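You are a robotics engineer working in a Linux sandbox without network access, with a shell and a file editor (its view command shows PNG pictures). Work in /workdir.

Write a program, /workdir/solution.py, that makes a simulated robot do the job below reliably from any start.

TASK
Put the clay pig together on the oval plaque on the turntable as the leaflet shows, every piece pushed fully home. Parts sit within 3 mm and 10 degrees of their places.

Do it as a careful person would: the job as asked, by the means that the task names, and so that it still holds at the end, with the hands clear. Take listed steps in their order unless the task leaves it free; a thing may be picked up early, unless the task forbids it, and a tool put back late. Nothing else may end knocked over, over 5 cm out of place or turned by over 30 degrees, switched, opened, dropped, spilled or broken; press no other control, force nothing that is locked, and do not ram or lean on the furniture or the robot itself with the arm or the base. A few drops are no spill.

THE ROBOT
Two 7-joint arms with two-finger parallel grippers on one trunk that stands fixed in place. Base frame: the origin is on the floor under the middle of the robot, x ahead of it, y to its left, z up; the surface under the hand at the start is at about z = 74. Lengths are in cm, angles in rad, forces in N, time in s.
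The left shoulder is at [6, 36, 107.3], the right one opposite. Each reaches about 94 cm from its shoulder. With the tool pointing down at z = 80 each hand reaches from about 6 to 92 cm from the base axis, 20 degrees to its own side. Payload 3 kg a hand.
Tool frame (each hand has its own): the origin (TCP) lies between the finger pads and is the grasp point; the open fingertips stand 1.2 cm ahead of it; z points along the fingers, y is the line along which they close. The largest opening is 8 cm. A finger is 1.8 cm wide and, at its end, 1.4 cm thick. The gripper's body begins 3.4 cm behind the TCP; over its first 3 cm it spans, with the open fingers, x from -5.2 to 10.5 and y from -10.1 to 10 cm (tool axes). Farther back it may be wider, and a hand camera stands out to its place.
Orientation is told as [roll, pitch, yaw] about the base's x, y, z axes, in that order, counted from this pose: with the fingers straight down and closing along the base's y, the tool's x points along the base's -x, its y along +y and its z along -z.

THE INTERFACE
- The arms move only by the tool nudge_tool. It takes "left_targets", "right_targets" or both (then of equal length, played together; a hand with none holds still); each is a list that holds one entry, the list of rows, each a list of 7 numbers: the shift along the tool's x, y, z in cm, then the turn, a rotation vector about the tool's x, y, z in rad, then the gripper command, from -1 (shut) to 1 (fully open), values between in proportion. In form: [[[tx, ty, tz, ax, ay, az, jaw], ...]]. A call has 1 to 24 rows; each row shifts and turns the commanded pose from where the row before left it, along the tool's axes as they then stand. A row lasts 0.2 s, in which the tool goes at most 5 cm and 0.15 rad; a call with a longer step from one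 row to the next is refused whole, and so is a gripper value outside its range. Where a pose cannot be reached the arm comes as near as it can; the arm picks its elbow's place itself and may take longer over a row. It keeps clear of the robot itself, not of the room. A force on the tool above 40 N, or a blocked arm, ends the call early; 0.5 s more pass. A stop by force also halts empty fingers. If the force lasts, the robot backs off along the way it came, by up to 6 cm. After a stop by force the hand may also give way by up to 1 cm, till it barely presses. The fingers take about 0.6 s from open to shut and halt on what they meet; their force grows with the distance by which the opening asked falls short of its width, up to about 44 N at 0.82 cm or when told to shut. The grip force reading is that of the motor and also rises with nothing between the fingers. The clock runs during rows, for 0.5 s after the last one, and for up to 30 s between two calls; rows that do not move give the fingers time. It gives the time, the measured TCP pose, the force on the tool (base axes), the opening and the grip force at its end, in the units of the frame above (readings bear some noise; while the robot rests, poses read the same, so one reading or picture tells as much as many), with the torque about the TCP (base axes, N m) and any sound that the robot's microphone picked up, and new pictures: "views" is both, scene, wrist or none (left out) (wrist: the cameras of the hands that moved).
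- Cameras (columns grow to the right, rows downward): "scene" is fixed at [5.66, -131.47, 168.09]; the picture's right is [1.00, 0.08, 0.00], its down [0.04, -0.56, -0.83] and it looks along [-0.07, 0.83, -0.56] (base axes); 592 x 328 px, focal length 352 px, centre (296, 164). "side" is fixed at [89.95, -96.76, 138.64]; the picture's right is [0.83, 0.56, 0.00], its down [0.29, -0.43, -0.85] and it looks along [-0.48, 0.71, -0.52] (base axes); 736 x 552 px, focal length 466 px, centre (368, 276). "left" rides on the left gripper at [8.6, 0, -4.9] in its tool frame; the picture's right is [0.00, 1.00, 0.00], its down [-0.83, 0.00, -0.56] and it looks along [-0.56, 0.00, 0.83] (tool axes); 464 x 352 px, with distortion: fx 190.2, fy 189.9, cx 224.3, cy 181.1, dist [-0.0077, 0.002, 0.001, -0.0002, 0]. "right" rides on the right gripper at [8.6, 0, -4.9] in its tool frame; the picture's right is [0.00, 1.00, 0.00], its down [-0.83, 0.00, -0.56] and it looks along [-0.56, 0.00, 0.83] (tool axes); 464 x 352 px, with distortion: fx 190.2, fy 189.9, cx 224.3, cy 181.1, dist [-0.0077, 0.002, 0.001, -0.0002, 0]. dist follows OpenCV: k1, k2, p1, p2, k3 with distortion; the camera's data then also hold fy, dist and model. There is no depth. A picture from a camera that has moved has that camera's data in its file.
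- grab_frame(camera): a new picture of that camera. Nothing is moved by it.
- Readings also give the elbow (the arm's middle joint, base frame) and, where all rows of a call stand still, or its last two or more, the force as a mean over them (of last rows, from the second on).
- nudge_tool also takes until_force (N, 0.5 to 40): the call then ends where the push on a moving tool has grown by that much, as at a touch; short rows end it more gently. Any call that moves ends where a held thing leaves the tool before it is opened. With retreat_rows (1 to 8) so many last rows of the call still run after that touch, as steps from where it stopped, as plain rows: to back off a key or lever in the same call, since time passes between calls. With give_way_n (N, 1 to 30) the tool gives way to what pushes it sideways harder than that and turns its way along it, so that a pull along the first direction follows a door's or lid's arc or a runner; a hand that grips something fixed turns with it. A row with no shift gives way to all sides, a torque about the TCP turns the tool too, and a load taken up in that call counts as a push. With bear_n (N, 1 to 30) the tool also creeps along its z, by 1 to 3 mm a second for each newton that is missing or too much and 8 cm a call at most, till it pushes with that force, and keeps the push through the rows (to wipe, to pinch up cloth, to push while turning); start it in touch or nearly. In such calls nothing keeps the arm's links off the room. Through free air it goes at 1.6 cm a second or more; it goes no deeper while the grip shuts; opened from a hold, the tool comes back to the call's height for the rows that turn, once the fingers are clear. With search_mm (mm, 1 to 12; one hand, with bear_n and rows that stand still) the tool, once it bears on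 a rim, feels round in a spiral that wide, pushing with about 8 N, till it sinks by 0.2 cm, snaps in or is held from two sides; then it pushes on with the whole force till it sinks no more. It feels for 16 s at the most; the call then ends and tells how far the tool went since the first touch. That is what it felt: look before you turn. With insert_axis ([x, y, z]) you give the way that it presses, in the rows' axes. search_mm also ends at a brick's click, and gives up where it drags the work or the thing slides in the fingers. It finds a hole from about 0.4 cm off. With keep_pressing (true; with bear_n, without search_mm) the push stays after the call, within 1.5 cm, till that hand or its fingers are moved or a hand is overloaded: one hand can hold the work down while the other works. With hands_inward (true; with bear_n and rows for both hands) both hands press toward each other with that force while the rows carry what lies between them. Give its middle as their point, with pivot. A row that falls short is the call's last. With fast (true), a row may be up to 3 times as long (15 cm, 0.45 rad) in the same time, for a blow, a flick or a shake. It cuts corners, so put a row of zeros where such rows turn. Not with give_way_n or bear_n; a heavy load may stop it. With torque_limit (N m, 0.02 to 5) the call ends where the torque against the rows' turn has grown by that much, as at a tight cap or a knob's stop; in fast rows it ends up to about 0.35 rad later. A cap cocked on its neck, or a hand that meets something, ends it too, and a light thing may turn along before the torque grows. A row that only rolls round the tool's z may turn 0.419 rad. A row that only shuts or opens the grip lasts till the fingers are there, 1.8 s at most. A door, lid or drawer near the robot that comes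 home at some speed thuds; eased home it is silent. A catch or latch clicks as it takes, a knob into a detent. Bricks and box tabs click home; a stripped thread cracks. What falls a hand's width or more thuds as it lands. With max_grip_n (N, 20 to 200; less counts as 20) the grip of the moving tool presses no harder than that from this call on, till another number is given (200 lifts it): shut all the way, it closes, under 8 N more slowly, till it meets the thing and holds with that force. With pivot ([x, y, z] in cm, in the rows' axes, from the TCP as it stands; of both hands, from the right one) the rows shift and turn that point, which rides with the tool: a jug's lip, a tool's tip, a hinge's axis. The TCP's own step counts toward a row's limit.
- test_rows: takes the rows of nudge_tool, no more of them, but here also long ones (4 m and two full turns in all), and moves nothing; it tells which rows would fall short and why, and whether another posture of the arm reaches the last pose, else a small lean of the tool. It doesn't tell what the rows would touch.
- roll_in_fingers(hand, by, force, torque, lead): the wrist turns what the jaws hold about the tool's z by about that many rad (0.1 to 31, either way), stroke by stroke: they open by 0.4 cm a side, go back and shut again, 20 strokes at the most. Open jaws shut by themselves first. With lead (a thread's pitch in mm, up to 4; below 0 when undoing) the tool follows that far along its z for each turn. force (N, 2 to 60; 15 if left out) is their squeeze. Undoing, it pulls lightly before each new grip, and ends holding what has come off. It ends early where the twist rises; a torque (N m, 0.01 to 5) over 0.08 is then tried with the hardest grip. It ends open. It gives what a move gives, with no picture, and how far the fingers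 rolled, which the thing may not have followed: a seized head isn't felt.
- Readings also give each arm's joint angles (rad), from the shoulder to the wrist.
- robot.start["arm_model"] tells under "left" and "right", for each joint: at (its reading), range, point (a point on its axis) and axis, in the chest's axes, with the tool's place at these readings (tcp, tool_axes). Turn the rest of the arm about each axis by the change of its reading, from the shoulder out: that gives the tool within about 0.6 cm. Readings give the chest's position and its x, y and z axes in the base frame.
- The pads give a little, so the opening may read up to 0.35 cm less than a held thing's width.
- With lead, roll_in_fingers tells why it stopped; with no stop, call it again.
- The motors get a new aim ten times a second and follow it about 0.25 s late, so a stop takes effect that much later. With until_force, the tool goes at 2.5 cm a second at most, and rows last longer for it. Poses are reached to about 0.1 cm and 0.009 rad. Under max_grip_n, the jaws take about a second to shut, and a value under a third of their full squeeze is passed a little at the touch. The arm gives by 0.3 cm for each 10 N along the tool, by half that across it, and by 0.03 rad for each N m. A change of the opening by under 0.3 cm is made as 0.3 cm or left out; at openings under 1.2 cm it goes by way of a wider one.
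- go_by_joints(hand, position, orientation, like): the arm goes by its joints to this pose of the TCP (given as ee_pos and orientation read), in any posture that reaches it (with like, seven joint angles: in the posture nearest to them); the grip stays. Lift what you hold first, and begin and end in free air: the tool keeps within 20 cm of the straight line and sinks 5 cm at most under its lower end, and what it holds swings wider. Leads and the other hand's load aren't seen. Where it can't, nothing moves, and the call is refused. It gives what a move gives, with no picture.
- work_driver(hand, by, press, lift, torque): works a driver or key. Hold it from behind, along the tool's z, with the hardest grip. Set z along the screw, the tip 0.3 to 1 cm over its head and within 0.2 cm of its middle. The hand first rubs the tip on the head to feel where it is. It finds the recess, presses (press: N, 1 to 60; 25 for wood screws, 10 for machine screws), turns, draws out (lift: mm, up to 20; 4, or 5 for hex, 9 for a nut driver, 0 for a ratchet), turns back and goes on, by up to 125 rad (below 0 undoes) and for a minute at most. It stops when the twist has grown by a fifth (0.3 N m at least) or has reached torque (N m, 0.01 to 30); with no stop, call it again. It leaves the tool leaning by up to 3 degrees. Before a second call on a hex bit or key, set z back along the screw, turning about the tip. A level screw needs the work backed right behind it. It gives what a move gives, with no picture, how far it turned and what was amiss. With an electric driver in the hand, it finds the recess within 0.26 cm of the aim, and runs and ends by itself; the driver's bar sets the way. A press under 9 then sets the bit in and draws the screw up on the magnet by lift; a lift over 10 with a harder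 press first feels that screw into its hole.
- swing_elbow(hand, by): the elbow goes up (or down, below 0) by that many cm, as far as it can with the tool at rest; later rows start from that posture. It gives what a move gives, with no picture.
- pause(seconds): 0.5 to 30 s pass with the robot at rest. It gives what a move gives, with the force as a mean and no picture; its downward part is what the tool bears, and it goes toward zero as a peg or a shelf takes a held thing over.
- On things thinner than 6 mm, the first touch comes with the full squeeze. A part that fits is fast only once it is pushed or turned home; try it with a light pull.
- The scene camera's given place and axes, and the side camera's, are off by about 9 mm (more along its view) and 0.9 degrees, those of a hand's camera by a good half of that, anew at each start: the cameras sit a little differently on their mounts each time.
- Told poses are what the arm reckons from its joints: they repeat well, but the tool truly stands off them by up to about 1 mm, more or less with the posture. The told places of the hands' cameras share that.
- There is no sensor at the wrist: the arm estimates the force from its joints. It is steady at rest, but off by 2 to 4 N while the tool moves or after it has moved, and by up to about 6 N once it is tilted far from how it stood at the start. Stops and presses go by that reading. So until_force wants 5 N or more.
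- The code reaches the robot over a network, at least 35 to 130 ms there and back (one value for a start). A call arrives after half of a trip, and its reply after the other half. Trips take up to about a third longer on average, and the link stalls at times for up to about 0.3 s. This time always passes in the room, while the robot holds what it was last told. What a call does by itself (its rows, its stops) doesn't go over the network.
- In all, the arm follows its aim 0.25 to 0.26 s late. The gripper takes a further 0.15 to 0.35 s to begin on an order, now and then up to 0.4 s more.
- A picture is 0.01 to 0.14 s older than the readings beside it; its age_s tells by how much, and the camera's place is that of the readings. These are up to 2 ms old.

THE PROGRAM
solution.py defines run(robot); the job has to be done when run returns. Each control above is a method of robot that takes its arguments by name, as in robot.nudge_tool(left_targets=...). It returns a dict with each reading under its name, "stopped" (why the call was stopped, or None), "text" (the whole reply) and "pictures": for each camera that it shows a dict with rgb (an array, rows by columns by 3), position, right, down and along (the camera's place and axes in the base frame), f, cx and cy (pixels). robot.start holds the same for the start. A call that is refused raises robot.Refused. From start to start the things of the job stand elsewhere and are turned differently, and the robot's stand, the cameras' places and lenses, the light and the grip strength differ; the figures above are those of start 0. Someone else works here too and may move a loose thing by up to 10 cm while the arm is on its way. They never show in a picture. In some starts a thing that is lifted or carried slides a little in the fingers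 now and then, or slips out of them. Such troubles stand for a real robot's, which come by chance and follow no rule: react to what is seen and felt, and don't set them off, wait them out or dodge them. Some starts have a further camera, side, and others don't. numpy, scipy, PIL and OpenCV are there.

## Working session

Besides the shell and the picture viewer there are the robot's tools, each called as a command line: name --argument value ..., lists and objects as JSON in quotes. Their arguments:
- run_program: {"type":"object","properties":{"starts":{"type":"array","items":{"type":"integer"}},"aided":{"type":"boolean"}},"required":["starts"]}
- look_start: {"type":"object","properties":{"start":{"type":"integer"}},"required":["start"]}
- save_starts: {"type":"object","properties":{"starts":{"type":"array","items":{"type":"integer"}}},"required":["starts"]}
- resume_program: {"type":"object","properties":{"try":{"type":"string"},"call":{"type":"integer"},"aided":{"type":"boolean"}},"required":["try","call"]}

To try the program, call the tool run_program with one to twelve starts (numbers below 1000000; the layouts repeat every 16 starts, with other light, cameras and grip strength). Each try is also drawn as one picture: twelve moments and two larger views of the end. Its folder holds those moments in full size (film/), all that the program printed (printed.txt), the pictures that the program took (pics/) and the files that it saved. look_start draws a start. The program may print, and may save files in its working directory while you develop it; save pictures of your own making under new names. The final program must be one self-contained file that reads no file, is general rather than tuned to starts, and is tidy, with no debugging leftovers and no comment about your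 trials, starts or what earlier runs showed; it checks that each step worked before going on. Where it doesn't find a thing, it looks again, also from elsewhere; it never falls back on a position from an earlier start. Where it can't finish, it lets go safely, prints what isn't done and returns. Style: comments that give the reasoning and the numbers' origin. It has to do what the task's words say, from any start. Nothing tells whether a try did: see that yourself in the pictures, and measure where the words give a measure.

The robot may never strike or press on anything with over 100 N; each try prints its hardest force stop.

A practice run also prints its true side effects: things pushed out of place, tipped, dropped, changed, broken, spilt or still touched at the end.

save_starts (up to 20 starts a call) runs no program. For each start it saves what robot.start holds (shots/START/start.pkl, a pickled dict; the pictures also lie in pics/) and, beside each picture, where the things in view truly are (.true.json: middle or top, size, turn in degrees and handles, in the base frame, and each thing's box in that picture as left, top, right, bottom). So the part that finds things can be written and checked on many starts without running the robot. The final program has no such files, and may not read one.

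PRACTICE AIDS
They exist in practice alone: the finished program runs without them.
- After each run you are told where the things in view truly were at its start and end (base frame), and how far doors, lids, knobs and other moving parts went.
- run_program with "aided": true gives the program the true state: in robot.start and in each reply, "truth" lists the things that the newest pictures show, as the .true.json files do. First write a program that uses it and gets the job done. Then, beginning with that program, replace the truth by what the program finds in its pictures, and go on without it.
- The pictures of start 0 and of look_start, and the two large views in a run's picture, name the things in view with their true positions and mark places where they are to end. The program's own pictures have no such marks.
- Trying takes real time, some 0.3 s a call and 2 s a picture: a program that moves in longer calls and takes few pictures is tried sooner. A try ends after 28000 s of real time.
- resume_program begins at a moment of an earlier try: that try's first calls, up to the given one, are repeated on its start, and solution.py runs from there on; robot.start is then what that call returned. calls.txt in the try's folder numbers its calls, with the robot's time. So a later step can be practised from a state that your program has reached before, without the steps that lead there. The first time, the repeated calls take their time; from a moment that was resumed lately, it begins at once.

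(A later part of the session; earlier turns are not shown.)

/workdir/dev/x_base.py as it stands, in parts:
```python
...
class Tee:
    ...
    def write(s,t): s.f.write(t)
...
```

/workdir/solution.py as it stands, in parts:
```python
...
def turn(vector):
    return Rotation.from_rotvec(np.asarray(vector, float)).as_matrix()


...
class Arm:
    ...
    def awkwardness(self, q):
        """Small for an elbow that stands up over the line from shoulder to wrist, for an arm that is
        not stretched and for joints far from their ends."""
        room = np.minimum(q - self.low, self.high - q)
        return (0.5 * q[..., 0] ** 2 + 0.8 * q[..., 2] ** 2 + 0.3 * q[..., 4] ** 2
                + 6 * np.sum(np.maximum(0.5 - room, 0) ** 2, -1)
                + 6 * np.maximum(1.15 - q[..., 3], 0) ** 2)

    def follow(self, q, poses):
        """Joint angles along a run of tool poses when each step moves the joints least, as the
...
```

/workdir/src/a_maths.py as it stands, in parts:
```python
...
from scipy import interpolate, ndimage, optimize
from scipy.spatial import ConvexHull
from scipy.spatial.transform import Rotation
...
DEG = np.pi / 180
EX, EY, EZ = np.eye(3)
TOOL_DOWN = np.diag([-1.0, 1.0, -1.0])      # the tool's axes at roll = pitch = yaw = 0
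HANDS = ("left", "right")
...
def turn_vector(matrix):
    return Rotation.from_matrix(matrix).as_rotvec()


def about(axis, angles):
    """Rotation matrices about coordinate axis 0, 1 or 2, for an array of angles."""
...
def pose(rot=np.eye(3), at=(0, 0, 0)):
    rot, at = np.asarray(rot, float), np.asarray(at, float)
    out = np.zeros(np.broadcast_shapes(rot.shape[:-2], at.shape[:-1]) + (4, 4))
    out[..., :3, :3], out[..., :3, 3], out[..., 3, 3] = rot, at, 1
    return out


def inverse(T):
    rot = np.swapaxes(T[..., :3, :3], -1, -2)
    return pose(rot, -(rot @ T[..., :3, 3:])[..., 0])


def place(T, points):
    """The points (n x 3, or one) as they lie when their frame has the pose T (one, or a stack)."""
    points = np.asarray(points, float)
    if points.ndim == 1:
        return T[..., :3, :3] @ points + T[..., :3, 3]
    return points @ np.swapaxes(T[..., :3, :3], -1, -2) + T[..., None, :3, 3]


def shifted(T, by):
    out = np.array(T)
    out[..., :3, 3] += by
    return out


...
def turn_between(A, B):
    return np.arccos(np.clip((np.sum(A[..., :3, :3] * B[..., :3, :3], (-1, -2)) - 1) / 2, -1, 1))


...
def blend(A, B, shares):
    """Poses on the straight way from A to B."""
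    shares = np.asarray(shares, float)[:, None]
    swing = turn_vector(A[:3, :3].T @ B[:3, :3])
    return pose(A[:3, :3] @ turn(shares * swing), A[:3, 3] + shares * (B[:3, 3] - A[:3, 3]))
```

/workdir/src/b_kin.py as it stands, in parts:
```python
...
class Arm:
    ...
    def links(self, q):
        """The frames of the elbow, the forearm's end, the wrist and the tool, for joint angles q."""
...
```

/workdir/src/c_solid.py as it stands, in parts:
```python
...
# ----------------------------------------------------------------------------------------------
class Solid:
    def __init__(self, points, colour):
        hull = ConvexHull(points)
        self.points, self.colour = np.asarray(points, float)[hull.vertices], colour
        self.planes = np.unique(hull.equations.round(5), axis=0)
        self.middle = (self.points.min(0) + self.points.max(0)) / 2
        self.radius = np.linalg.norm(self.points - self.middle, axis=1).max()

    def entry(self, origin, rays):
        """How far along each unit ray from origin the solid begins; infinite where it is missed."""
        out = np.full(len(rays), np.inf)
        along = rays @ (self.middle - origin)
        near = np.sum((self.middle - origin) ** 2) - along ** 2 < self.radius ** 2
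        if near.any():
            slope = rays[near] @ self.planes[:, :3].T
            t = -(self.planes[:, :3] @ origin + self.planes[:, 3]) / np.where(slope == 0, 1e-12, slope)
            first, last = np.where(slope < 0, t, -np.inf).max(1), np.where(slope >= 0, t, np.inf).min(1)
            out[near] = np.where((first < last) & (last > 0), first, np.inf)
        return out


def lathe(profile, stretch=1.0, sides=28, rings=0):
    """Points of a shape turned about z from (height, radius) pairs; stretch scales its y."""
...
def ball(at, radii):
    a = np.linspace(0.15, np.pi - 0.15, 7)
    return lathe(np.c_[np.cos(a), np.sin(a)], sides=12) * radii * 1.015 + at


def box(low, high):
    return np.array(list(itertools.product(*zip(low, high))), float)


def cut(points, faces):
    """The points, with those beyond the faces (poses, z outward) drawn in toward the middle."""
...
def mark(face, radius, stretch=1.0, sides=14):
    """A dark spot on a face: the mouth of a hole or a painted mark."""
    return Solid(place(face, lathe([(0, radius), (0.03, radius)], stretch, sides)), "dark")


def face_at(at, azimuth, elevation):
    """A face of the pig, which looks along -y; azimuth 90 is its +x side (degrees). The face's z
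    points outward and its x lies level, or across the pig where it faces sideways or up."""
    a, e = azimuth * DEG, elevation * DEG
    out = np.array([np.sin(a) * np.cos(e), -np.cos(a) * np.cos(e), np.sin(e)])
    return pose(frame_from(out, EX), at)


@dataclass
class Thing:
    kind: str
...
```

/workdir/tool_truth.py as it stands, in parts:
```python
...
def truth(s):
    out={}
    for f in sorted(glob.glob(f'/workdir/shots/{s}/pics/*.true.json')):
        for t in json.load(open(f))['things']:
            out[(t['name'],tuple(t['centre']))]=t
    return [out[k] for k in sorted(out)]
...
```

View /workdir/v/a.png

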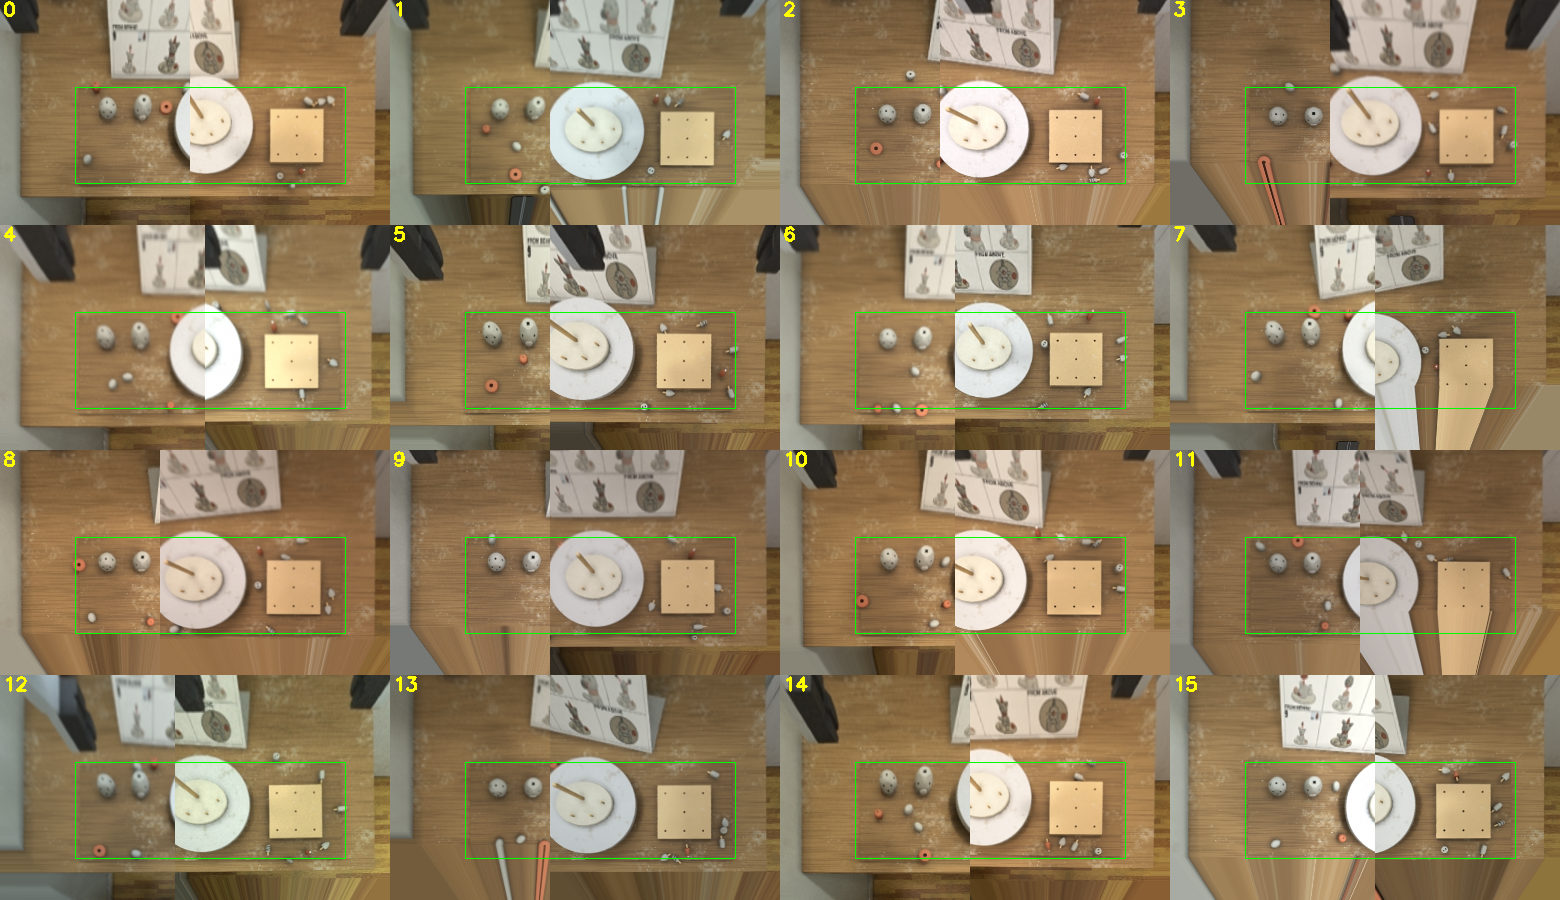

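```bash
cd /workdir
cat > src/d_parts.py <<'E'
# ----------------------------------------------------------------------------------------------
# The kit. Sizes are the parts' outlines as the hand cameras show them; profiles are (height,
# radius). A part's origin is the middle of the face that it sits on, its z points away from that
# face, and the pig looks along -y.
# ----------------------------------------------------------------------------------------------
DOWEL = 1.22                # how far dowels and pegs stand out
DOWEL_RADIUS = 0.275
HOLE_RADIUS = 0.29
PLAQUE_TOP, ROD_TOP, ROD_AT = 1.32, 10.0, 1.2
BODY_TOP, COLLAR_TOP, HEAD_TOP = 5.51, 1.155, 4.68
PEGS = {"trotter": [(2.62, -3.62), (-2.62, -3.62)], "apple": [(5.74, 0)]}
ARM_FACES = [face_at((s * 1.70, -1.58, 3.63), s * 46, 25.5) for s in (1, -1)]
TAIL_FACE = face_at((0, 2.6, 1.8), 180, 18)
EAR_FACES = [face_at((s * 1.945, 0, 3.81), s * 90, 41) for s in (1, -1)]
SNOUT_FACE = face_at((0, -2.37, 2.17), 0, 20)
HAT_FACE = pose(at=(0, 0, HEAD_TOP))
UNDERSIDE = pose(about(0, np.pi))


def rounded(profile, stretch=1.0, sides=28):
    return lathe(profile, stretch, sides, rings=2 * len(profile) - 1)


def pin(foot, tip):
    """A dowel or peg on the z axis, chamfered at its tip."""
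    shoulder = tip - 0.19 * np.sign(tip - foot)
    return lathe([(foot, DOWEL_RADIUS), (shoulder, DOWEL_RADIUS), (tip, DOWEL_RADIUS - 0.125)], sides=16)


def make_shapes():
    dowel = Solid(pin(0, -DOWEL), "wood")
    torso = cut(rounded([(0, 1.85), (0.6, 2.49), (1.4, 2.77), (2.3, 2.79), (3.3, 2.70), (4.4, 2.35),
                         (BODY_TOP, 1.58)], sides=48), ARM_FACES)
    head_faces = EAR_FACES + [SNOUT_FACE, HAT_FACE]
    skull = cut(rounded([(0, 1.55), (0.5, 2.09), (1.2, 2.53), (2.1, 2.73), (3.1, 2.585), (4.0, 2.16),
                         (HEAD_TOP + 0.02, 1.23)], sides=48), head_faces)
    rod = np.r_[box((-0.4, -0.4, PLAQUE_TOP), (0.4, 0.4, ROD_TOP - 0.25)),
                box((-0.17, -0.17, ROD_TOP - 0.1), (0.17, 0.17, ROD_TOP))]
    return {
        "plaque": [Solid(lathe([(0, 7.93), (PLAQUE_TOP - 0.35, 7.93), (PLAQUE_TOP, 7.63)], 0.784, 48), "white"),
                   Solid(rod + (0, ROD_AT, 0), "wood")]
        + [Solid(pin(0, 1.27) + (*at, PLAQUE_TOP), "wood") for at in PEGS["trotter"] + PEGS["apple"]],
        "body": [Solid(cut(torso, [TAIL_FACE]), "clay"),
                 Solid(torso[(torso[:, 2] > 3.7) & (torso[:, 1] > 0)], "clay"),
                 mark(pose(about(2, np.pi / 4), (0, 0, BODY_TOP)), 0.594, sides=4)]
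        + [mark(face, HOLE_RADIUS) for face in ARM_FACES + [TAIL_FACE]],
        "head": [Solid(skull, "clay")] + [mark(face, HOLE_RADIUS) for face in head_faces]
        + [Solid(ball((s * 1.147, -2.05, 3.6), 0.235), "dark") for s in (1, -1)],
        "collar": [Solid(rounded([(0, 1.79), (0.58, 2.1), (COLLAR_TOP, 1.875)]), "red"),
                   mark(pose(at=(0, 0, COLLAR_TOP)), 0.63), mark(UNDERSIDE, 0.63)],
        "apple": [Solid(rounded([(0, 0.86), (0.4, 1.09), (1.0, 1.29), (1.6, 1.32), (2.16, 1.1), (2.43, 0.6),
                                 (2.5, 0.05)]), "red"),
                  Solid(ball((0, 0, 2.62), (0.13, 0.13, 0.35)), "dark"), mark(UNDERSIDE, HOLE_RADIUS)],
        "trotter": [Solid(rounded([(0, 0.9), (0.4, 1.12), (0.9, 1.21), (1.4, 1.15), (1.9, 0.86), (2.12, 0.42),
                                   (2.2, 0.03)], 1.364), "clay"), mark(UNDERSIDE, HOLE_RADIUS)],
        "arm": [Solid(rounded([(0, 0.70), (0.7, 0.83), (1.5, 0.865), (2.1, 0.83), (2.69, 0.68), (2.94, 0.35),
                               (3.04, 0.03)]), "clay"), dowel],
        "ear": [Solid(rounded([(0, 0.856), (0.4, 1.02), (0.9, 1.09), (1.5, 0.99), (2.1, 0.67), (2.72, 0.17)],
                              0.55), "clay"), dowel],
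        "snout": [Solid(rounded([(0, 1.04), (0.73, 1.146), (1.46, 1.01)]), "clay"), dowel]
        + [mark(pose(at=(s * 0.42, 0, 1.46)), 0.2, 1.45) for s in (1, -1)],
        "tail": [Solid(lathe([(0, 0.65), (2.19, 0.667)]), "clay"), dowel],
        "hat": [Solid(rounded([(0, 0.90), (0.5, 0.90), (1.1, 0.85), (1.7, 0.70), (2.4, 0.45)]), "red"), dowel,
                Solid(lathe([(2.4, 0.45), (2.8, 0.2)]), "red"), Solid(ball((0, 0, 2.99), 0.28), "white")],
    }


SHAPES = make_shapes()


@dataclass
class Kind:
    waist: float            # the height at which the part is widest, and so is gripped
    width: float            # across x there
    depth: float            # across y there
    turns: int              # in how many turns about z it looks the same; 0 for a round part
    stroke: float           # how far it slides from the first touch till it is home


KINDS = {
    "body": Kind(2.2, 5.5, 5.5, 1, ROD_TOP - PLAQUE_TOP),
    "apple": Kind(1.35, 2.6, 2.6, 0, 1.27),
    "trotter": Kind(1.0, 2.35, 3.2, 1, 1.27),
    "arm": Kind(1.5, 1.68, 1.68, 0, DOWEL),
    "collar": Kind(0.6, 4.1, 4.1, 0, ROD_TOP - PLAQUE_TOP - BODY_TOP),
    "tail": Kind(1.15, 1.35, 1.35, 0, DOWEL),
    "head": Kind(2.15, 5.35, 5.35, 1, ROD_TOP - PLAQUE_TOP - BODY_TOP - COLLAR_TOP),
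    "snout": Kind(0.73, 2.25, 2.25, 2, DOWEL),
    "ear": Kind(0.95, 2.13, 1.2, 2, DOWEL),
    "hat": Kind(0.6, 1.8, 1.8, 0, DOWEL),
}


def make_steps():
    """The leaflet's order: each part's kind and its place in the plaque's frame."""
    body = pose(at=(0, ROD_AT, PLAQUE_TOP))
    collar = shifted(body, BODY_TOP * EZ)
    head = shifted(collar, COLLAR_TOP * EZ)
    return ([("body", body)]
            + [(kind, pose(at=(*at, PLAQUE_TOP))) for kind in ("apple", "trotter") for at in PEGS[kind]]
            + [("arm", body @ face) for face in ARM_FACES]
            + [("collar", collar), ("tail", body @ TAIL_FACE), ("head", head), ("snout", head @ SNOUT_FACE)]
            + [("ear", head @ face) for face in EAR_FACES] + [("hat", head @ HAT_FACE)])


STEPS = make_steps()


def thing_at(kind, T):
    return Thing(kind, SHAPES[kind], T)


E
python3 - <<'E'
import re
s=open('/workdir/src/c_solid.py').read()
s=s.replace("""        self.radius = np.linalg.norm(self.points - self.middle, axis=1).max()
""","""        self.radius = np.linalg.norm(self.points - self.middle, axis=1).max()
        self.skin = skin_of(hull.points[hull.simplices], 0.3 if self.radius < 6 else 0.6)
""")
s=s.replace("""class Solid:
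""",'''def skin_of(triangles, spacing):
    """Points on the triangles, one to each cell of a grid that fine."""
    n = int(np.linalg.norm(triangles - np.roll(triangles, 1, 1), axis=2).max() / spacing) + 1
    shares = np.array([(i, j, n - i - j) for i in range(n + 1) for j in range(n + 1 - i)]) / n
    points = np.r_[triangles.reshape(-1, 3), (shares @ triangles).reshape(-1, 3)]
    return points[np.unique(np.round(points / spacing), axis=0, return_index=True)[1]].astype(np.float32)


class Solid:
''')
s=s.replace("@dataclass\nclass Thing","@dataclass(eq=False)\nclass Thing")
open('/workdir/src/c_solid.py','w').write(s)
E
cat > src/f_room.py <<'E'
# ----------------------------------------------------------------------------------------------
# What the arms have to keep clear of
# ----------------------------------------------------------------------------------------------
TABLE_Z, BOARD_Z, BLOCK_Z, PLATE_Z = 74.0, 74.9, 76.7, 80.9
BOARD_HALF = np.array([16.0, 45.0])         # the ware board, with the turntable in its middle
PLATE_RADIUS, PLATE_THICKNESS, FOOT_RADIUS = 14.0, 1.2, 9.0
BLOCK_HALF = 8.5
BLOCK_HOLES = [(x, y) for x in (-6, 6) for y in (-6, 0, 6)] + [(0, 0)]
WALL_Y = 61.0                               # from the turntable's middle
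LEAFLET_SIZE, LEAFLET_SLOPE = (42.0, 29.7), 60 * DEG

# Boxes (low and high corner) in the tool's frame; those of the palm have 3 mm to spare. A finger's
# y counts from its pad, and it thickens from 1.4 cm at the tip to 2.6 cm at the root.
FINGER = np.array([[(-0.9, 0, 0.2), (0.9, 1.6, 1.2)], [(-0.95, 0, -1.4), (0.95, 2.1, 0.2)],
                   [(-1.1, 0, -3.4), (1.1, 2.7, -1.4)]], np.float32)
PALM = np.array([[(-2.4, -10.6, -5.5), (2.4, 10.6, -3.15)], [(-3.0, -10.6, -8), (3.0, 10.6, -5.5)],
                 [(-3.5, -10.6, -12.6), (3.5, 10.6, -8)], [(-5.5, -2.2, -9.8), (-2, 2.2, -4.2)],
                 [(6.9, -2.2, -8.9), (11.5, 2.2, -4.7)], [(3, -1.2, -10.6), (7.5, 1.2, -6.8)]], np.float32)
# Balls (x, y, z, radius) round the arm, in the four frames of Arm.links.
ARM_BALLS = [np.array(balls, float) for balls in (
    [(0, 5.5, 0, 6.3), (0, -5.5, 0, 6.3), (-6, 0, 5, 6.5), (-8.25, 0, 11, 6.2), (-8.25, 0, 17, 6)],
    [(0, 5, -17, 5), (0, 8, -11, 4), (0, 9, -6, 4), (0, 8.2, 0, 5.5), (0, 2, 0, 5.6)],
    [(-8.8, 0, -3.5, 5.2), (-8.8, 0, 2, 5.2), (-4, 0, 0, 5.8)],
    [(0, 0, -13.5, 5.2), (0, -6, -13, 3.3)])]
BALL_RADII = np.concatenate(ARM_BALLS)[:, 3] + 1.0


def box_skin(boxes, spacing):
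    points = []
    for low, high in boxes:
        axes = [np.linspace(a, b, int((b - a) / spacing) + 2) for a, b in zip(low, high)]
        grid = np.stack(np.meshgrid(*axes), -1).reshape(-1, 3)
        points.append(grid[np.any(np.isclose(grid, low) | np.isclose(grid, high), 1)])
    return np.concatenate(points).astype(np.float32)


FINGER_SKIN, PALM_SKIN = box_skin(FINGER, 1.0), box_skin(PALM, 2.2)


def gripper_skin(gap):
    finger = FINGER_SKIN + np.float32([0, gap / 2, 0])
    return np.r_[finger, finger * np.float32([1, -1, 1]), PALM_SKIN]


def outside_box(x, y, z, low, high):
    """How far points lie outside a box, along the axis on which they are farthest out."""
    return np.maximum(np.maximum(np.maximum(low[0] - x, x - high[0]), np.maximum(low[1] - y, y - high[1])),
                      np.maximum(low[2] - z, z - high[2]))


def outside_gripper(points, gap, fingers=True):
    """The same for the whole gripper, of points in the tool's frame."""
    x, y, z = points[..., 0], np.abs(points[..., 1]), points[..., 2]
    boxes = list(PALM) + list(FINGER + np.float32([0, gap / 2, 0])) * fingers
    return np.minimum.reduce([outside_box(x, y, z, *corners) for corners in boxes])


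def arm_balls(arm, q):
    return np.concatenate([place(frame, balls[:, :3]) for frame, balls in zip(arm.links(q), ARM_BALLS)], -2)


def skin(thing):
    """Points on the thing, in its own frame."""
    return np.concatenate([solid.skin for solid in thing.solids if solid.colour != "dark"])


def clearance_to(thing, tools, gap, fingers=True, enough=2.0):
    """For each tool pose how far the gripper stays from the thing, up to enough."""
    points, out = skin(thing), np.full(len(tools), enough)
    centre = (points.min(0) + points.max(0)) / 2
    local = (inverse(tools) @ thing.T).astype(np.float32)
    rough = outside_gripper(place(local, centre), gap, fingers) - np.linalg.norm(points - centre, axis=1).max()
    near = np.flatnonzero(rough < enough)
    for some in np.array_split(near, len(near) * len(points) // 100000 + 1) if len(near) else ():
        out[some] = np.minimum(outside_gripper(place(local[some], points), gap, fingers).min(1), enough)
    return out


class Room:
    """The furniture as boxes and discs, and the kit as things."""

    def __init__(self, centre):
        self.centre = np.array(centre[:2], float)       # of the turntable's plate
        self.board = self.centre.copy()
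        self.block = None
        self.leaflet = None         # the middle of its lower edge; z up the sheet, x into it
        self.plaque = None
        self.built, self.loose = [], []

    def things(self):
        return [self.plaque] * (self.plaque is not None) + self.built + self.loose

    def distance(self, points):
        """How far the points are from the furniture."""
        x, y, z = np.moveaxis(points, -1, 0)
        radius = np.hypot(x - np.float32(self.centre[0]), y - np.float32(self.centre[1]))
        boxes = [(np.eye(4), np.r_[self.board - BOARD_HALF, 0], np.r_[self.board + BOARD_HALF, BOARD_Z])]
        if self.block is not None:
            boxes.append((self.block, (-BLOCK_HALF, -BLOCK_HALF, -9), (BLOCK_HALF, BLOCK_HALF, 0)))
        if self.leaflet is not None:    # with 0.7 cm to spare
            half = LEAFLET_SIZE[0] / 2 + 0.7
            boxes.append((self.leaflet, (-0.7, -half, -0.7), (25, half, LEAFLET_SIZE[1] + 0.7)))
        return np.minimum.reduce(
            [z - TABLE_Z, np.float32(self.board[1] + WALL_Y) - y,
             np.maximum(radius - PLATE_RADIUS - 0.2, np.abs(z - PLATE_Z + PLATE_THICKNESS / 2) - PLATE_THICKNESS / 2),
             np.maximum(radius - FOOT_RADIUS, z - PLATE_Z)]
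            + [outside_box(*np.moveaxis(place(inverse(T).astype(np.float32), points), -1, 0),
                           np.float32(low), np.float32(high)) for T, low, high in boxes])

    def clearance(self, tools, gap, but=(), floor=-np.inf):
        """For each tool pose how far the gripper stays from everything; poses that fall under floor
        are not looked at further."""
        points, out = gripper_skin(gap), np.zeros(len(tools))
        for i in range(0, len(tools), 200):
            out[i:i + 200] = self.distance(place(tools[i:i + 200].astype(np.float32), points)).min(1)
        for thing in self.things():
            alive = out > floor
            if thing not in but and alive.any():
                out[alive] = np.minimum(out[alive], clearance_to(thing, tools[alive], gap))
        return out

    def ball_clearance(self, centres, radii):
        """The same for sets of balls, of which the last axis but one runs through a set."""
        out = self.distance(centres)
        for thing in self.things():
            points = place(thing.T, skin(thing))
            out = np.minimum(out, outside_box(*np.moveaxis(centres, -1, 0), points.min(0), points.max(0)))
        return (out - radii).min(-1)


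E
cat > /tmp/t.py <<'E'
import time
t=time.time()
for f in['a_maths','b_kin','c_solid','d_parts','e_view','f_room']: exec(open(f'/workdir/src/{f}.py').read())
print(time.time()-t)
for k,S in SHAPES.items(): print(k,[(len(s.points),len(s.planes),len(s.skin)) for s in S])
print(len(gripper_skin(3)))
for k,T in STEPS: print(k,T[:3,3].round(2),T[:3,2].round(2),T[:3,0].round(2))
E
python3 /tmp/t.py
```

```text
0.6304261684417725
plaque [(144, 98, 1022), (12, 10, 242), (48, 34, 38), (48, 34, 38), (48, 34, 46)]
body [(501, 513, 1551), (96, 74, 418), (8, 6, 9), (28, 16, 8), (28, 16, 7), (28, 16, 11)]
head [(535, 542, 1414), (28, 16, 9), (28, 16, 9), (28, 16, 7), (28, 16, 9), (84, 74, 14), (84, 74, 14)]
collar [(140, 114, 502), (28, 16, 21), (28, 16, 21)]
apple [(364, 338, 346), (84, 74, 3), (28, 16, 9)]
trotter [(336, 310, 364), (28, 16, 9)]
arm [(336, 310, 266), (48, 34, 42)]
ear [(308, 282, 186), (48, 34, 42)]
snout [(140, 114, 230), (48, 34, 42), (28, 16, 6), (28, 16, 6)]
tail [(56, 30, 146), (48, 34, 42)]
hat [(252, 226, 234), (48, 34, 42), (56, 30, 22), (84, 74, 14)]
748
body [0.   1.2  1.32] [0. 0. 1.] [1. 0. 0.]
apple [5.74 0.   1.32] [0. 0. 1.] [1. 0. 0.]
trotter [ 2.62 -3.62  1.32] [0. 0. 1.] [1. 0. 0.]
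trotter [-2.62 -3.62  1.32] [0. 0. 1.] [1. 0. 0.]
arm [ 1.7  -0.38  4.95] [ 0.65 -0.63  0.43] [ 0.76  0.54 -0.37]
arm [-1.7  -0.38  4.95] [-0.65 -0.63  0.43] [ 0.76 -0.54  0.37]
collar [0.   1.2  6.83] [0. 0. 1.] [1. 0. 0.]
tail [0.   3.8  3.12] [0.   0.95 0.31] [ 1. -0. -0.]
head [0.   1.2  7.98] [0. 0. 1.] [1. 0. 0.]
snout [ 0.   -1.17 10.16] [ 0.   -0.94  0.34] [1. 0. 0.]
ear [ 1.94  1.2  11.8 ] [ 0.75 -0.    0.66] [ 0.66  0.   -0.75]
ear [-1.94  1.2  11.8 ] [-0.75 -0.    0.66] [ 0.66 -0.    0.75]
hat [ 0.    1.2  12.66] [0. 0. 1.] [1. 0. 0.]
```

```bash
cd /workdir; cat > src/g_rig.py <<'E'
# ----------------------------------------------------------------------------------------------
# Moving the arms
# ----------------------------------------------------------------------------------------------
MOST_ROWS, MOST_TURN = 24, 0.12     # of a call and of a row; the interface allows 0.15 rad
WIDEST = 8.0


class Setback(Exception):
    """A step did not go as planned; the job takes stock and tries again."""


def other(hand):
    return HANDS[hand == "left"]


class Rig:
    """The two arms: their readings, their commanded poses and ways that touch nothing."""

    def __init__(self, robot):
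        self.robot, self.read = robot, robot.start
        self.arms = {hand: Arm(hand, robot.start) for hand in HANDS}
        self.aim = {hand: self.tool(hand) for hand in HANDS}        # rows count from here
        self.opening = {hand: WIDEST for hand in HANDS}             # as last asked for
        self.load = {hand: None for hand in HANDS}                  # a thing, posed in the tool's frame
        self.room = None

    def tool(self, hand):
        return pose(Rotation.from_euler("xyz", self.read[hand + "_orientation"]).as_matrix() @ TOOL_DOWN,
                    self.read[hand + "_ee_pos"])

    def joints(self, hand):
        return np.array(self.read[hand + "_joint angles"])

    def gap(self, hand):
        return self.read[hand + "_finger_gap"]

    def force(self, hand):
        return np.array(self.read.get(hand + "_mean force", self.read[hand + "_force"]))

    def apart(self, hand, q, gap, other_q=None, other_gap=None):
        """For each of the postures q how far the arm stays from the other arm."""
        arm, second = self.arms[hand], self.arms[other(hand)]
        other_q = self.joints(other(hand)) if other_q is None else other_q
        other_gap = self.gap(other(hand)) if other_gap is None else other_gap
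        mine, theirs = arm_balls(arm, q), arm_balls(second, other_q)
        to_tool, their_tool = inverse(arm.tool(q)), second.tool(other_q)
        return np.minimum.reduce([
            (np.linalg.norm(mine[:, :, None] - theirs, axis=-1) - BALL_RADII[:, None] - BALL_RADII).min((1, 2)),
            (outside_gripper(place(to_tool, theirs), gap) - BALL_RADII).min(1),
            (outside_gripper(place(inverse(their_tool), mine), other_gap) - BALL_RADII).min(1),
            outside_gripper(place(to_tool @ their_tool, gripper_skin(other_gap)), gap).min(1),
            outside_gripper(place(inverse(to_tool @ their_tool), gripper_skin(gap)), other_gap).min(1)])

    def arm_clearance(self, hand, q):
        """How far the arm's links stay from the room, and its forearm from its own gripper."""
        arm = self.arms[hand]
        balls = arm_balls(arm, q)
        own = outside_gripper(place(inverse(arm.tool(q)), balls[:, :8]), WIDEST) - BALL_RADII[:8]
        return np.minimum(self.room.ball_clearance(balls, BALL_RADII), own.min(1) + 1)

    def clearance(self, hand, q):
        tools, load = self.arms[hand].tool(q), self.load[hand]
        out = np.minimum.reduce([self.room.clearance(tools, self.gap(hand)), self.arm_clearance(hand, q) + 1,
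                                 self.apart(hand, q, self.gap(hand))])
        if load is not None:
            out = np.minimum(out, self.room.ball_clearance(place(tools @ load.T, skin(load)[::5]), 0))
        return out

    def postures(self, hand, T, near=None):
        """The postures for a tool pose in which the arm is clear of the room, best first."""
        arm = self.arms[hand]
        q = arm.postures(T)
        near = self.joints(hand) if near is None else near
        q = q[np.argsort(arm.awkwardness(q) + 0.04 * np.sum((q - near) ** 2, 1))]
        return q[self.arm_clearance(hand, q) > 0] if len(q) else q

    def way(self, hand, goal):
        """Postures on a free way to the goal, straight in the joints between them; None without one.
        The ways that are tried lead by poses drawn back from, or lifted over, the two ends."""
        arm, start = self.arms[hand], self.joints(hand)
        least = min(1.8, self.clearance(hand, np.array([start, goal])).min() - 0.25)

        def free(a, b):
            travel = np.linalg.norm(np.diff(arm.tool(np.linspace(a, b, 9))[:, :3, 3], axis=0), axis=1).sum()
            q = np.linspace(a, b, int((travel + 14 * np.abs(b - a).max()) / 2.0) + 3)[1:-1]
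            need = np.where(np.minimum(np.arange(len(q)), np.arange(len(q))[::-1]) < 2, least, max(least, 1.0))
            return all(np.all(self.clearance(hand, q[i::4]) > need[i::4]) for i in range(min(4, len(q))))

        if free(start, goal):
            return [goal]
        nodes = [start, goal]
        for end in (start, goal):
            T = arm.tool(end)
            for by in (8 * EZ - 4 * T[:3, 2], (108 - T[2, 3]) * EZ, 14 * EZ + 12 * arm.side * EY - 8 * EX):
                q = arm.postures(shifted(T, by))
                nodes += list(q[np.argsort(np.sum((q - end) ** 2, 1))[:1]])
        for roll in (start[6], goal[6]):
            nodes.append(np.r_[0, -0.35, 0, 2.25, 0, 1.2, roll])
        nodes = np.array(nodes)
        cost = np.abs(nodes[:, None] - nodes).max(-1) + 0.5
        cost[0, 1] = cost[1, 0] = np.inf
        checked = set()
        while True:
            length, before = shortest_path(cost, indices=0, return_predecessors=True)
            if np.isinf(length[1]):
                return None
            chain = [1]
            while chain[0]:
                chain.insert(0, before[chain[0]])
            for i, j in zip(chain, chain[1:]):
                if (i, j) not in checked and not free(nodes[i], nodes[j]):
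                    cost[i, j] = cost[j, i] = np.inf
                    break
                checked.add((i, j))
            else:
                return list(nodes[chain[1:]])

    def go(self, hand, T, q=None):
        """Takes the tool to the pose T by a free way, in the posture q or else the best one."""
        arm = self.arms[hand]
        if q is None:
            choice = self.postures(hand, T)
            choice = choice[self.apart(hand, choice, self.gap(hand)) > 0.5] if len(choice) else choice
            if not len(choice):
                raise Setback("a pose is out of reach")
            q = choice[0]
        way = self.way(hand, q)
        if way is None:
            raise Setback("there is no free way")
        for node in way:
            start = self.joints(hand)
            # In hops, so that the robot has no cause to choose a way of its own.
            for hop in np.linspace(start, node, int(np.abs(node - start).max() / 1.6) + 2)[1:]:
                self.hop(hand, T if np.allclose(hop, q) else arm.tool(hop), hop)

    def hop(self, hand, T, q):
        angles = Rotation.from_matrix(T[:3, :3] @ TOOL_DOWN).as_euler("xyz")
        try:
            self.read = self.robot.go_by_joints(hand=hand, position=T[:3, 3].tolist(),
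                                                orientation=angles.tolist(), like=q.tolist())
        except self.robot.Refused as refusal:
            raise Setback(f"the robot refused a move: {refusal}")
        self.aim[hand] = self.tool(hand) if self.read["stopped"] else T
        if self.read["stopped"]:
            raise Setback(self.read["stopped"])

    def play(self, hand, rows, end, **options):
        """One call of rows, after which the commanded pose is end unless the call was stopped."""
        rows = np.c_[rows, np.full(len(rows), self.opening[hand] / 4 - 1)]
        self.read = self.robot.nudge_tool(**{hand + "_targets": [rows.tolist()]}, **options)
        self.aim[hand] = self.tool(hand) if self.read["stopped"] or "bear_n" in options else end
        return not self.read["stopped"]

    def glide(self, hand, *poses, pace=2.5, **options):
        """Straight moves through the poses, pace cm to a row. Tells whether they ran to their end."""
        run = [self.aim[hand]]
        for T in poses:
            count = max(np.linalg.norm(T[:3, 3] - run[-1][:3, 3]) / pace, turn_between(run[-1], T) / MOST_TURN)
            run += list(blend(run[-1], T, np.linspace(0, 1, int(count) + 2)[1:]))
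        for i in range(0, len(run) - 1, MOST_ROWS):
            some = np.array(run[i:i + MOST_ROWS + 1])
            steps = inverse(some[:-1]) @ some[1:]
            if not self.play(hand, np.c_[steps[:, :3, 3], turn_vector(steps[:, :3, :3])], some[-1], **options):
                return False
        return True

    def stand(self, hand, rows=1, **options):
        return self.play(hand, np.zeros((rows, 6)), self.aim[hand], **options)

    def jaws(self, hand, opening, **options):
        self.opening[hand] = float(np.clip(opening, 0, WIDEST))
        self.stand(hand, **options)


E
sed -i 's/^from scipy.spatial import ConvexHull/from scipy.sparse.csgraph import shortest_path\nfrom scipy.spatial import ConvexHull/' src/a_maths.py
cat > dev/y_base.py <<'E'


import sys,pickle,time,json
class Tee:
    def __init__(s): s.f=open('log.txt','w',buffering=1)
    def write(s,t): s.f.write(t)
    def flush(s): pass
np.set_printoptions(precision=2,suppress=True,linewidth=170)
def dirn(az,el): return np.array([np.cos(el*DEG)*np.cos(az*DEG),np.cos(el*DEG)*np.sin(az*DEG),np.sin(el*DEG)])
NAMES={'clay apple':'apple','clay arm':'arm','clay collar':'collar','clay ear':'ear','clay pig body':'body','clay pig head':'head','clay snout':'snout','clay trotter':'trotter','curly clay tail':'tail','pointed clay hat':'hat','oval clay plaque':'plaque'}
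def true_thing(t):
    k=NAMES[t['name']];R=about(2,t['yaw']*DEG)@about(0,t['tilt']*DEG)
    zc=t['size'][2]/2-(1.2 if k in('arm','ear','snout','tail','hat') else 0)
    return thing_at(k,pose(R,np.array(t['centre'])-R[:,2]*zc))
def true_room(s):
    sys.path.insert(0,'/workdir');from tool_truth import truth
    L=truth(s%16);P=[t for t in L if 'plaque' in t['name']][0]
    room=Room(P['centre']);room.plaque=true_thing(P)
    room.block=pose(at=np.r_[room.centre+[-1,-28],BLOCK_Z])
    room.leaflet=pose(about(1,30*DEG),np.r_[room.centre+[19.2,6],74.4])
    room.loose=[true_thing(t) for t in L if t['name'] in NAMES and t is not P]
    return room
class Wrap:
    "logs calls"
    def __init__(s,r):
        s.r=r;s.Refused=r.Refused;s.n=0
        s.start=dict(r.start)
        if 'arm_model' not in s.start:
            S=pickle.load(open('/workdir/shots/0/start.pkl','rb'));s.start['arm_model']=S['arm_model'];s.start['chest position']=S['chest position']
    def __getattr__(s,name):
        def f(**k):
            s.n+=1;t=time.time();r=getattr(s.r,name)(**k)
            h=k.get('hand') or k.get('camera') or ('left' if 'left_targets' in k else 'right')
            if name in('nudge_tool','go_by_joints','pause'):
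                rows=np.array(k[h+'_targets'][0]) if name=='nudge_tool' else None
                d='' if rows is None else f"{len(rows)}r {rows[:,:3].sum(0)} j{rows[-1,6]*4+4:.1f} "+str({a:(np.round(b,2).tolist() if a=='insert_axis' else b) for a,b in k.items() if 'targets' not in a} or '')
                extra=[l for l in r['text'].split('\n') if l and not l.startswith(('t:','left','right','chest','stops so','truth'))]
                print(f"#{s.n} {r['t']:6.1f} {h[0]} {name[:5]} {d} -> {r[h+'_ee_pos']} F{r.get(h+'_mean force',r[h+'_force'])} M{r[h+'_moment']} g{r[h+'_finger_gap']}/{r[h+'_gripper_force']}",' | '.join(extra)[:330])
            return r
        return f
def grasp(kind,psi,phi,u=0,w=0.3,h=None):
    R=about(2,(psi+90)*DEG)@TOOL_DOWN@about(1,phi*DEG)
    return pose(R,np.array([0,0,KINDS[kind].waist if h is None else h])-R@np.array([u,0,w]))
class X(Rig):
    def __init__(s,robot,start):
        sys.stdout=Tee();Rig.__init__(s,Wrap(robot));s.room=true_room(start);s.log=[]
        for h in HANDS:
            if s.gap(h)<7.5: s.opening[h]=0 if s.read[h+'_gripper_force']>15 else s.gap(h)
    def shot(s,h,tag=''):
        r=s.robot.grab_frame(camera=h)
        s.log.append(dict(tag=tag,hand=h,pic=r['pictures'][h],read={k:v for k,v in s.read.items() if k not in('pictures','text')},truth=r.get('truth')))
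        pickle.dump(s.log,open('log.pkl','wb'));return r
    def true(s,h,*names):
        out=[]
        for t in s.shot(h,'true').get('truth') or []:
            if any(n in t['name'] for n in names) and (np.hypot(*(np.array(t['centre'][:2])-s.room.centre))<10 or t['centre'][2]>81):
                print('   TRUE',t['name'],t['centre'],t.get('yaw'),t.get('tilt'),t.get('now',''));out.append(t)
                if 'plaque' in t['name']: s.room.plaque=true_thing(t)
        return out
    def best(s,h,tools,gap,but=(),back=None,bonus=0):
        "index of the best reachable pose"
        c=s.room.clearance(tools,gap,but);c=np.minimum(c,s.room.clearance(tools@pose(at=[0,0,-3]),gap,but)+.2)
        res=[]
        for i in np.flatnonzero(c>0):
            q=s.postures(h,tools[i])
            if len(q): q=q[s.apart(h,q,gap)>0.5]
            if len(q): res.append((s.arms[h].awkwardness(q[0])-4*min(c[i],1)-np.broadcast_to(bonus,c.shape)[i],i,q[0]))
        res.sort(key=lambda a:a[0]);print('best',res[0][:2],'clear',c[res[0][1]],res[0][2],'of',len(res))
        return res[0][1:]
    def near_q(s,h,T,q):
        Q=s.arms[h].postures(T);return Q[np.sum((Q-q)**2,1).argmin()]
    def pick(s,h,part,psis,phi,u=0,w=.3,hh=None,slack=1.5,**kw):
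        k=KINDS[part.kind];Gs=np.array([grasp(part.kind,p,phi,u,w,hh) for p in psis])
        gap=min(8,k.width+slack);i,q=s.best(h,part.T@Gs,gap)
        T=part.T@Gs[i];s.jaws(h,gap);pre=T@pose(at=[0,0,-5])
        s.go(h,pre,s.near_q(h,pre,q));s.glide(h,T,pace=1.5);s.shot(h,'open');s.jaws(h,0,**kw);s.shot(h,'shut')
        s.room.loose.remove(part);s.load[h]=thing_at(part.kind,inverse(Gs[i]))
        s.glide(h,shifted(T,8*EZ));s.true(h,part.kind);return psis[i]
    def over(s,h,goals,off=.5):
        L=s.load[h];k=KINDS[L.kind];Ts=np.array(goals)@inverse(L.T)
        i,q=s.best(h,Ts,k.width+.5);T=Ts[i];n=goals[i][:3,2]
        pre=shifted(T,n*(k.stroke+3));s.go(h,pre,s.near_q(h,pre,q));s.glide(h,shifted(T,n*(k.stroke+off)),pace=1)
        return T,n
    def depth(s,h,T,n):
        d=s.tool(h)[:3,3]-T[:3,3];print(f'      above home {d@n:.2f} lateral {d-n*(d@n)} push {s.force(h)@n:.1f}')
    def release(s,h,goal,by=[0,0,-5]):
        L=s.load[h];s.aim[h]=s.aim[h];s.jaws(h,s.gap(h)+1.0);s.load[h]=None;s.room.built.append(thing_at(L.kind,goal))
        s.glide(h,s.aim[h]@pose(at=by));s.true(h,L.kind,'plaque')
    def part(s,kind,i=0): return [t for t in s.room.loose if t.kind==kind][i]
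    def park(s,h): s.go(h,pose(TOOL_DOWN,[38,36*s.arms[h].side,108]))
E
cat > build_x <<'E'
#!/bin/bash
cd /workdir; cat src/[a-g]_*.py dev/y_base.py dev/$1.py > solution.py
E
chmod +x build_x
cat > dev/e7.py <<'E'
def run(robot):
    x=X(robot,2);h='left';x.park('right')
    psi=x.pick(h,x.part('body'),[0,-15,-30,15,30,180,165,195,150,210],50,hh=2.6)
    goal=x.room.plaque.T@STEPS[0][1]
    T,n=x.over(h,[goal]);x.true(h,'body','plaque');x.depth(h,T,n)
    for d in [8.3,7.8,7,5,3,1.5,.8,.4,0,-.3]:
        ok=x.glide(h,shifted(T,n*d),pace=.25,until_force=10);x.depth(h,T,n)
        if not ok: break
    x.true(h,'body','plaque')
    x.stand(h,10,bear_n=15,insert_axis=(-n@x.aim[h][:3,:3]).tolist(),search_mm=3);x.depth(h,T,n)
    x.true(h,'body','plaque')
E
./build_x e7
```

```text
(no output)
```

run_program --starts '[2]' --aided true

```text
start 2: the program crashed; ended at 2 s after 1 calls; force stops 0; side effects: none; picture: runs/009_start2/film.png
truly, at the start (base frame, cm): clay arm middle [72.7, -40.6, 75.7], turned -25.0 degrees; clay arm middle [48.0, -47.8, 75.7], turned -158.0 degrees; curly clay tail middle [44.8, -44.5, 75.6], turned -175.0 degrees; clay pig body middle [67.1, 13.0, 77.6], turned -90.0 degrees; clay collar middle [56.3, 27.9, 75.4], turned -29.0 degrees; clay snout middle [52.9, -53.3, 76.2], turned -116.0 degrees; pointed clay hat middle [70.2, -44.8, 76.9], turned 39.0 degrees; clay ear middle [49.1, -33.6, 75.5], turned 16.0 degrees; clay ear middle [47.7, -43.5, 75.5], turned -86.0 degrees; clay pig head middle [67.1, 24.0, 77.2], turned -90.0 degrees; clay trotter middle [80.4, 16.8, 75.0], turned -1.0 degrees; clay trotter middle [74.5, 6.1, 75.9], turned -65.0 degrees; clay apple middle [51.2, 7.3, 76.1], turned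 84.0 degrees; dowel block middle [59.1, -38.0, 75.8], turned -90.0 degrees; oval clay plaque middle [60.1, -10.0, 85.9], turned -90.0 degrees; figure turntable plate middle [60.1, -10.0, 80.3], turned to 0.0 degrees (shut 0.0, open 360.0)
truly, at the end (base frame, cm): clay arm middle [72.7, -40.6, 75.7], turned -25.0 degrees; clay arm middle [48.0, -47.8, 75.7], turned -158.0 degrees; curly clay tail middle [44.8, -44.5, 75.6], turned -175.0 degrees; clay pig body middle [67.1, 13.0, 77.6], turned -90.0 degrees; clay collar middle [56.3, 27.9, 75.4], turned -29.0 degrees; clay snout middle [52.9, -53.3, 76.2], turned -116.0 degrees; pointed clay hat middle [70.2, -44.8, 76.9], turned 39.0 degrees; clay ear middle [49.1, -33.6, 75.5], turned 16.0 degrees; clay ear middle [47.7, -43.5, 75.5], turned -86.0 degrees; clay pig head middle [67.1, 24.0, 77.2], turned -90.0 degrees; clay trotter middle [80.4, 16.8, 75.0], turned -1.0 degrees; clay trotter middle [74.5, 6.1, 75.9], turned -65.0 degrees; clay apple middle [51.2, 7.3, 76.1], turned 84.0 degrees; dowel block middle [59.1, -38.0, 75.8], turned -90.0 degrees; oval clay plaque middle [60.1, -10.0, 85.9], turned -90.0 degrees; figure turntable plate middle [60.1, -10.0, 80.3], turned to 0.0 degrees (shut 0.0, open 360.0)
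truly, parts that move: figure turntable plate turns from 0 (shut) to 360 (open) degrees: 0 at the start, 0 to 0 on the way, 0 at the end
Traceback (most recent call last):
  File "solution.py", line 979, in run
    psi=x.pick(h,x.part('body'),[0,-15,-30,15,30,180,165,195,150,210],50,hh=2.6)
  File "solution.py", line 960, in pick
    gap=min(8,k.width+slack);i,q=s.best(h,part.T@Gs,gap)
                                 ~~~~~~^^^^^^^^^^^^^^^^^
  File "solution.py", line 954, in best
    res.sort(key=lambda a:a[0]);print('best',res[0][:2],'clear',c[res[0][1]],res[0][2],'of',len(res))
                                             ~~~^^^
IndexError: list index out of range
```

```bash
cd /workdir; ./lastlog
```

```text
#1    1.9 r go_by  -> [37.91, -35.99, 108.02] F[-1.7, -0.2, 0.4] M[0.11, -0.16, 0.05] g7.99/0.0 
```

```bash
cd /workdir; cat > dev/fake.py <<'E'
"kinematic stand-in for the robot (no pictures, no contact)"
class Fake:
    class Refused(Exception): pass
    def __init__(s,start):
        s.start=pickle.load(open(f'/workdir/shots/{start}/start.pkl','rb'));s.arm={h:Arm(h,s.start) for h in HANDS}
        s.q={h:np.array(s.start[h+'_joint angles']) for h in HANDS};s.g={h:8. for h in HANDS};s.t=0;s.width=lambda h:0
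    def reply(s,stopped=None):
        r=dict(stopped=stopped,text='',t=s.t,pictures={h:None for h in HANDS})
        for h in HANDS:
            T=s.arm[h].tool(s.q[h]);r[h+'_ee_pos']=T[:3,3].round(2).tolist();r[h+'_orientation']=Rotation.from_matrix(T[:3,:3]@TOOL_DOWN).as_euler('xyz').tolist()
            r[h+'_joint angles']=s.q[h].tolist();r[h+'_finger_gap']=s.g[h];r[h+'_gripper_force']=0;r[h+'_force']=[0,0,0];r[h+'_moment']=[0,0,0]
        return r
    def go_by_joints(s,hand,position,orientation,like):
        s.t+=1+np.abs(s.q[hand]-like).max()*2.5;s.q[hand]=np.array(like);return s.reply()
    def nudge_tool(s,**k):
        for h in HANDS:
            if h+'_targets' in k:
                T=s.arm[h].tool(s.q[h]);P=[]
                for r in k[h+'_targets'][0]: T=T@pose(turn(r[3:6]),r[:3]);P.append(T);s.t+=.2
                Q=s.arm[h].follow(s.q[h],P)
                if Q is None: return s.reply('fell short')
                s.q[h]=Q[-1];s.g[h]=max(r[6]*4+4,s.width(h))
        s.t+=.5;return s.reply()
    def grab_frame(s,camera): return s.reply()
    def pause(s,seconds): return s.reply()
E
cat > fakerun <<'E'
#!/bin/bash
mkdir -p /tmp/fk; cd /tmp/fk; python3 -c "
exec(open('/workdir/solution.py').read());exec(open('/workdir/dev/fake.py').read())
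try: run(Fake($1))
finally: sys.stdout=sys.__stdout__
"; cut -c1-150 log.txt | tail -${2:-30}
E
chmod +x fakerun
cat > /tmp/t.py <<'E'
exec(open('/workdir/solution.py').read());exec(open('/workdir/dev/fake.py').read())
x=X(Fake(2),2);sys.stdout=sys.__stdout__
b=x.part('body')
for psi in range(0,360,15):
    T=(b.T@grasp('body',psi,50,h=2.6))[None]
    print(psi,T[0,:3,2],x.room.distance(place(T,gripper_skin(7))).min().round(2),[(t.kind,clearance_to(t,T,7)[0].round(2)) for t in x.room.things() if clearance_to(t,T,7)[0]<.5],len(x.arms['left'].postures(T[0])),len(x.postures('left',T[0])))
E
python3 /tmp/t.py
```

```text
0 [-0.77 -0.   -0.64] 0.61 [('body', np.float64(0.37))] 0 0
15 [-0.74 -0.2  -0.64] 1.23 [('body', np.float64(0.37)), ('head', np.float64(-0.99))] 0 0
30 [-0.66 -0.38 -0.64] 0.51 [('body', np.float64(0.37)), ('head', np.float64(-1.16))] 12 0
45 [-0.54 -0.54 -0.64] 0.28 [('body', np.float64(0.37)), ('head', np.float64(-0.43))] 23 0
60 [-0.38 -0.66 -0.64] 0.99 [('body', np.float64(0.37)), ('head', np.float64(0.37))] 28 9
75 [-0.2  -0.74 -0.64] 1.23 [('body', np.float64(0.37)), ('head', np.float64(-0.76))] 39 12
90 [-0.   -0.77 -0.64] 1.23 [('body', np.float64(0.37)), ('head', np.float64(-0.82))] 49 11
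105 [ 0.2  -0.74 -0.64] 1.23 [('body', np.float64(0.37)), ('head', np.float64(-0.76))] 57 15
120 [ 0.38 -0.66 -0.64] 1.23 [('body', np.float64(0.41)), ('head', np.float64(0.37))] 158 26
135 [ 0.54 -0.54 -0.64] 1.23 [('body', np.float64(0.49)), ('head', np.float64(-0.43))] 87 0
150 [ 0.66 -0.38 -0.64] 0.61 [('body', np.float64(0.41)), ('head', np.float64(-1.16))] 72 46
165 [ 0.74 -0.2  -0.64] -0.58 [('body', np.float64(0.37)), ('head', np.float64(-0.91))] 62 21
180 [ 0.77 -0.   -0.64] -0.58 [('body', np.float64(0.37))] 72 22
195 [ 0.74  0.2  -0.64] -0.49 [('body', np.float64(0.37))] 216 139
210 [ 0.66  0.38 -0.64] -0.43 [('body', np.float64(0.41))] 83 0
225 [ 0.54  0.54 -0.64] -0.41 [('body', np.float64(0.49))] 55 0
240 [ 0.38  0.66 -0.64] -0.03 [('body', np.float64(0.41))] 39 0
255 [ 0.2   0.74 -0.64] -0.03 [('body', np.float64(0.37))] 32 0
270 [ 0.    0.77 -0.64] -0.03 [('body', np.float64(0.37))] 24 0
285 [-0.2   0.74 -0.64] -0.41 [('body', np.float64(0.37))] 21 0
300 [-0.38  0.66 -0.64] -0.49 [('body', np.float64(0.37))] 0 0
315 [-0.54  0.54 -0.64] -0.49 [('body', np.float64(0.37))] 0 0
330 [-0.66  0.38 -0.64] -0.58 [('body', np.float64(0.37))] 0 0
345 [-0.74  0.2  -0.64] -0.45 [('body', np.float64(0.37))] 0 0
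```

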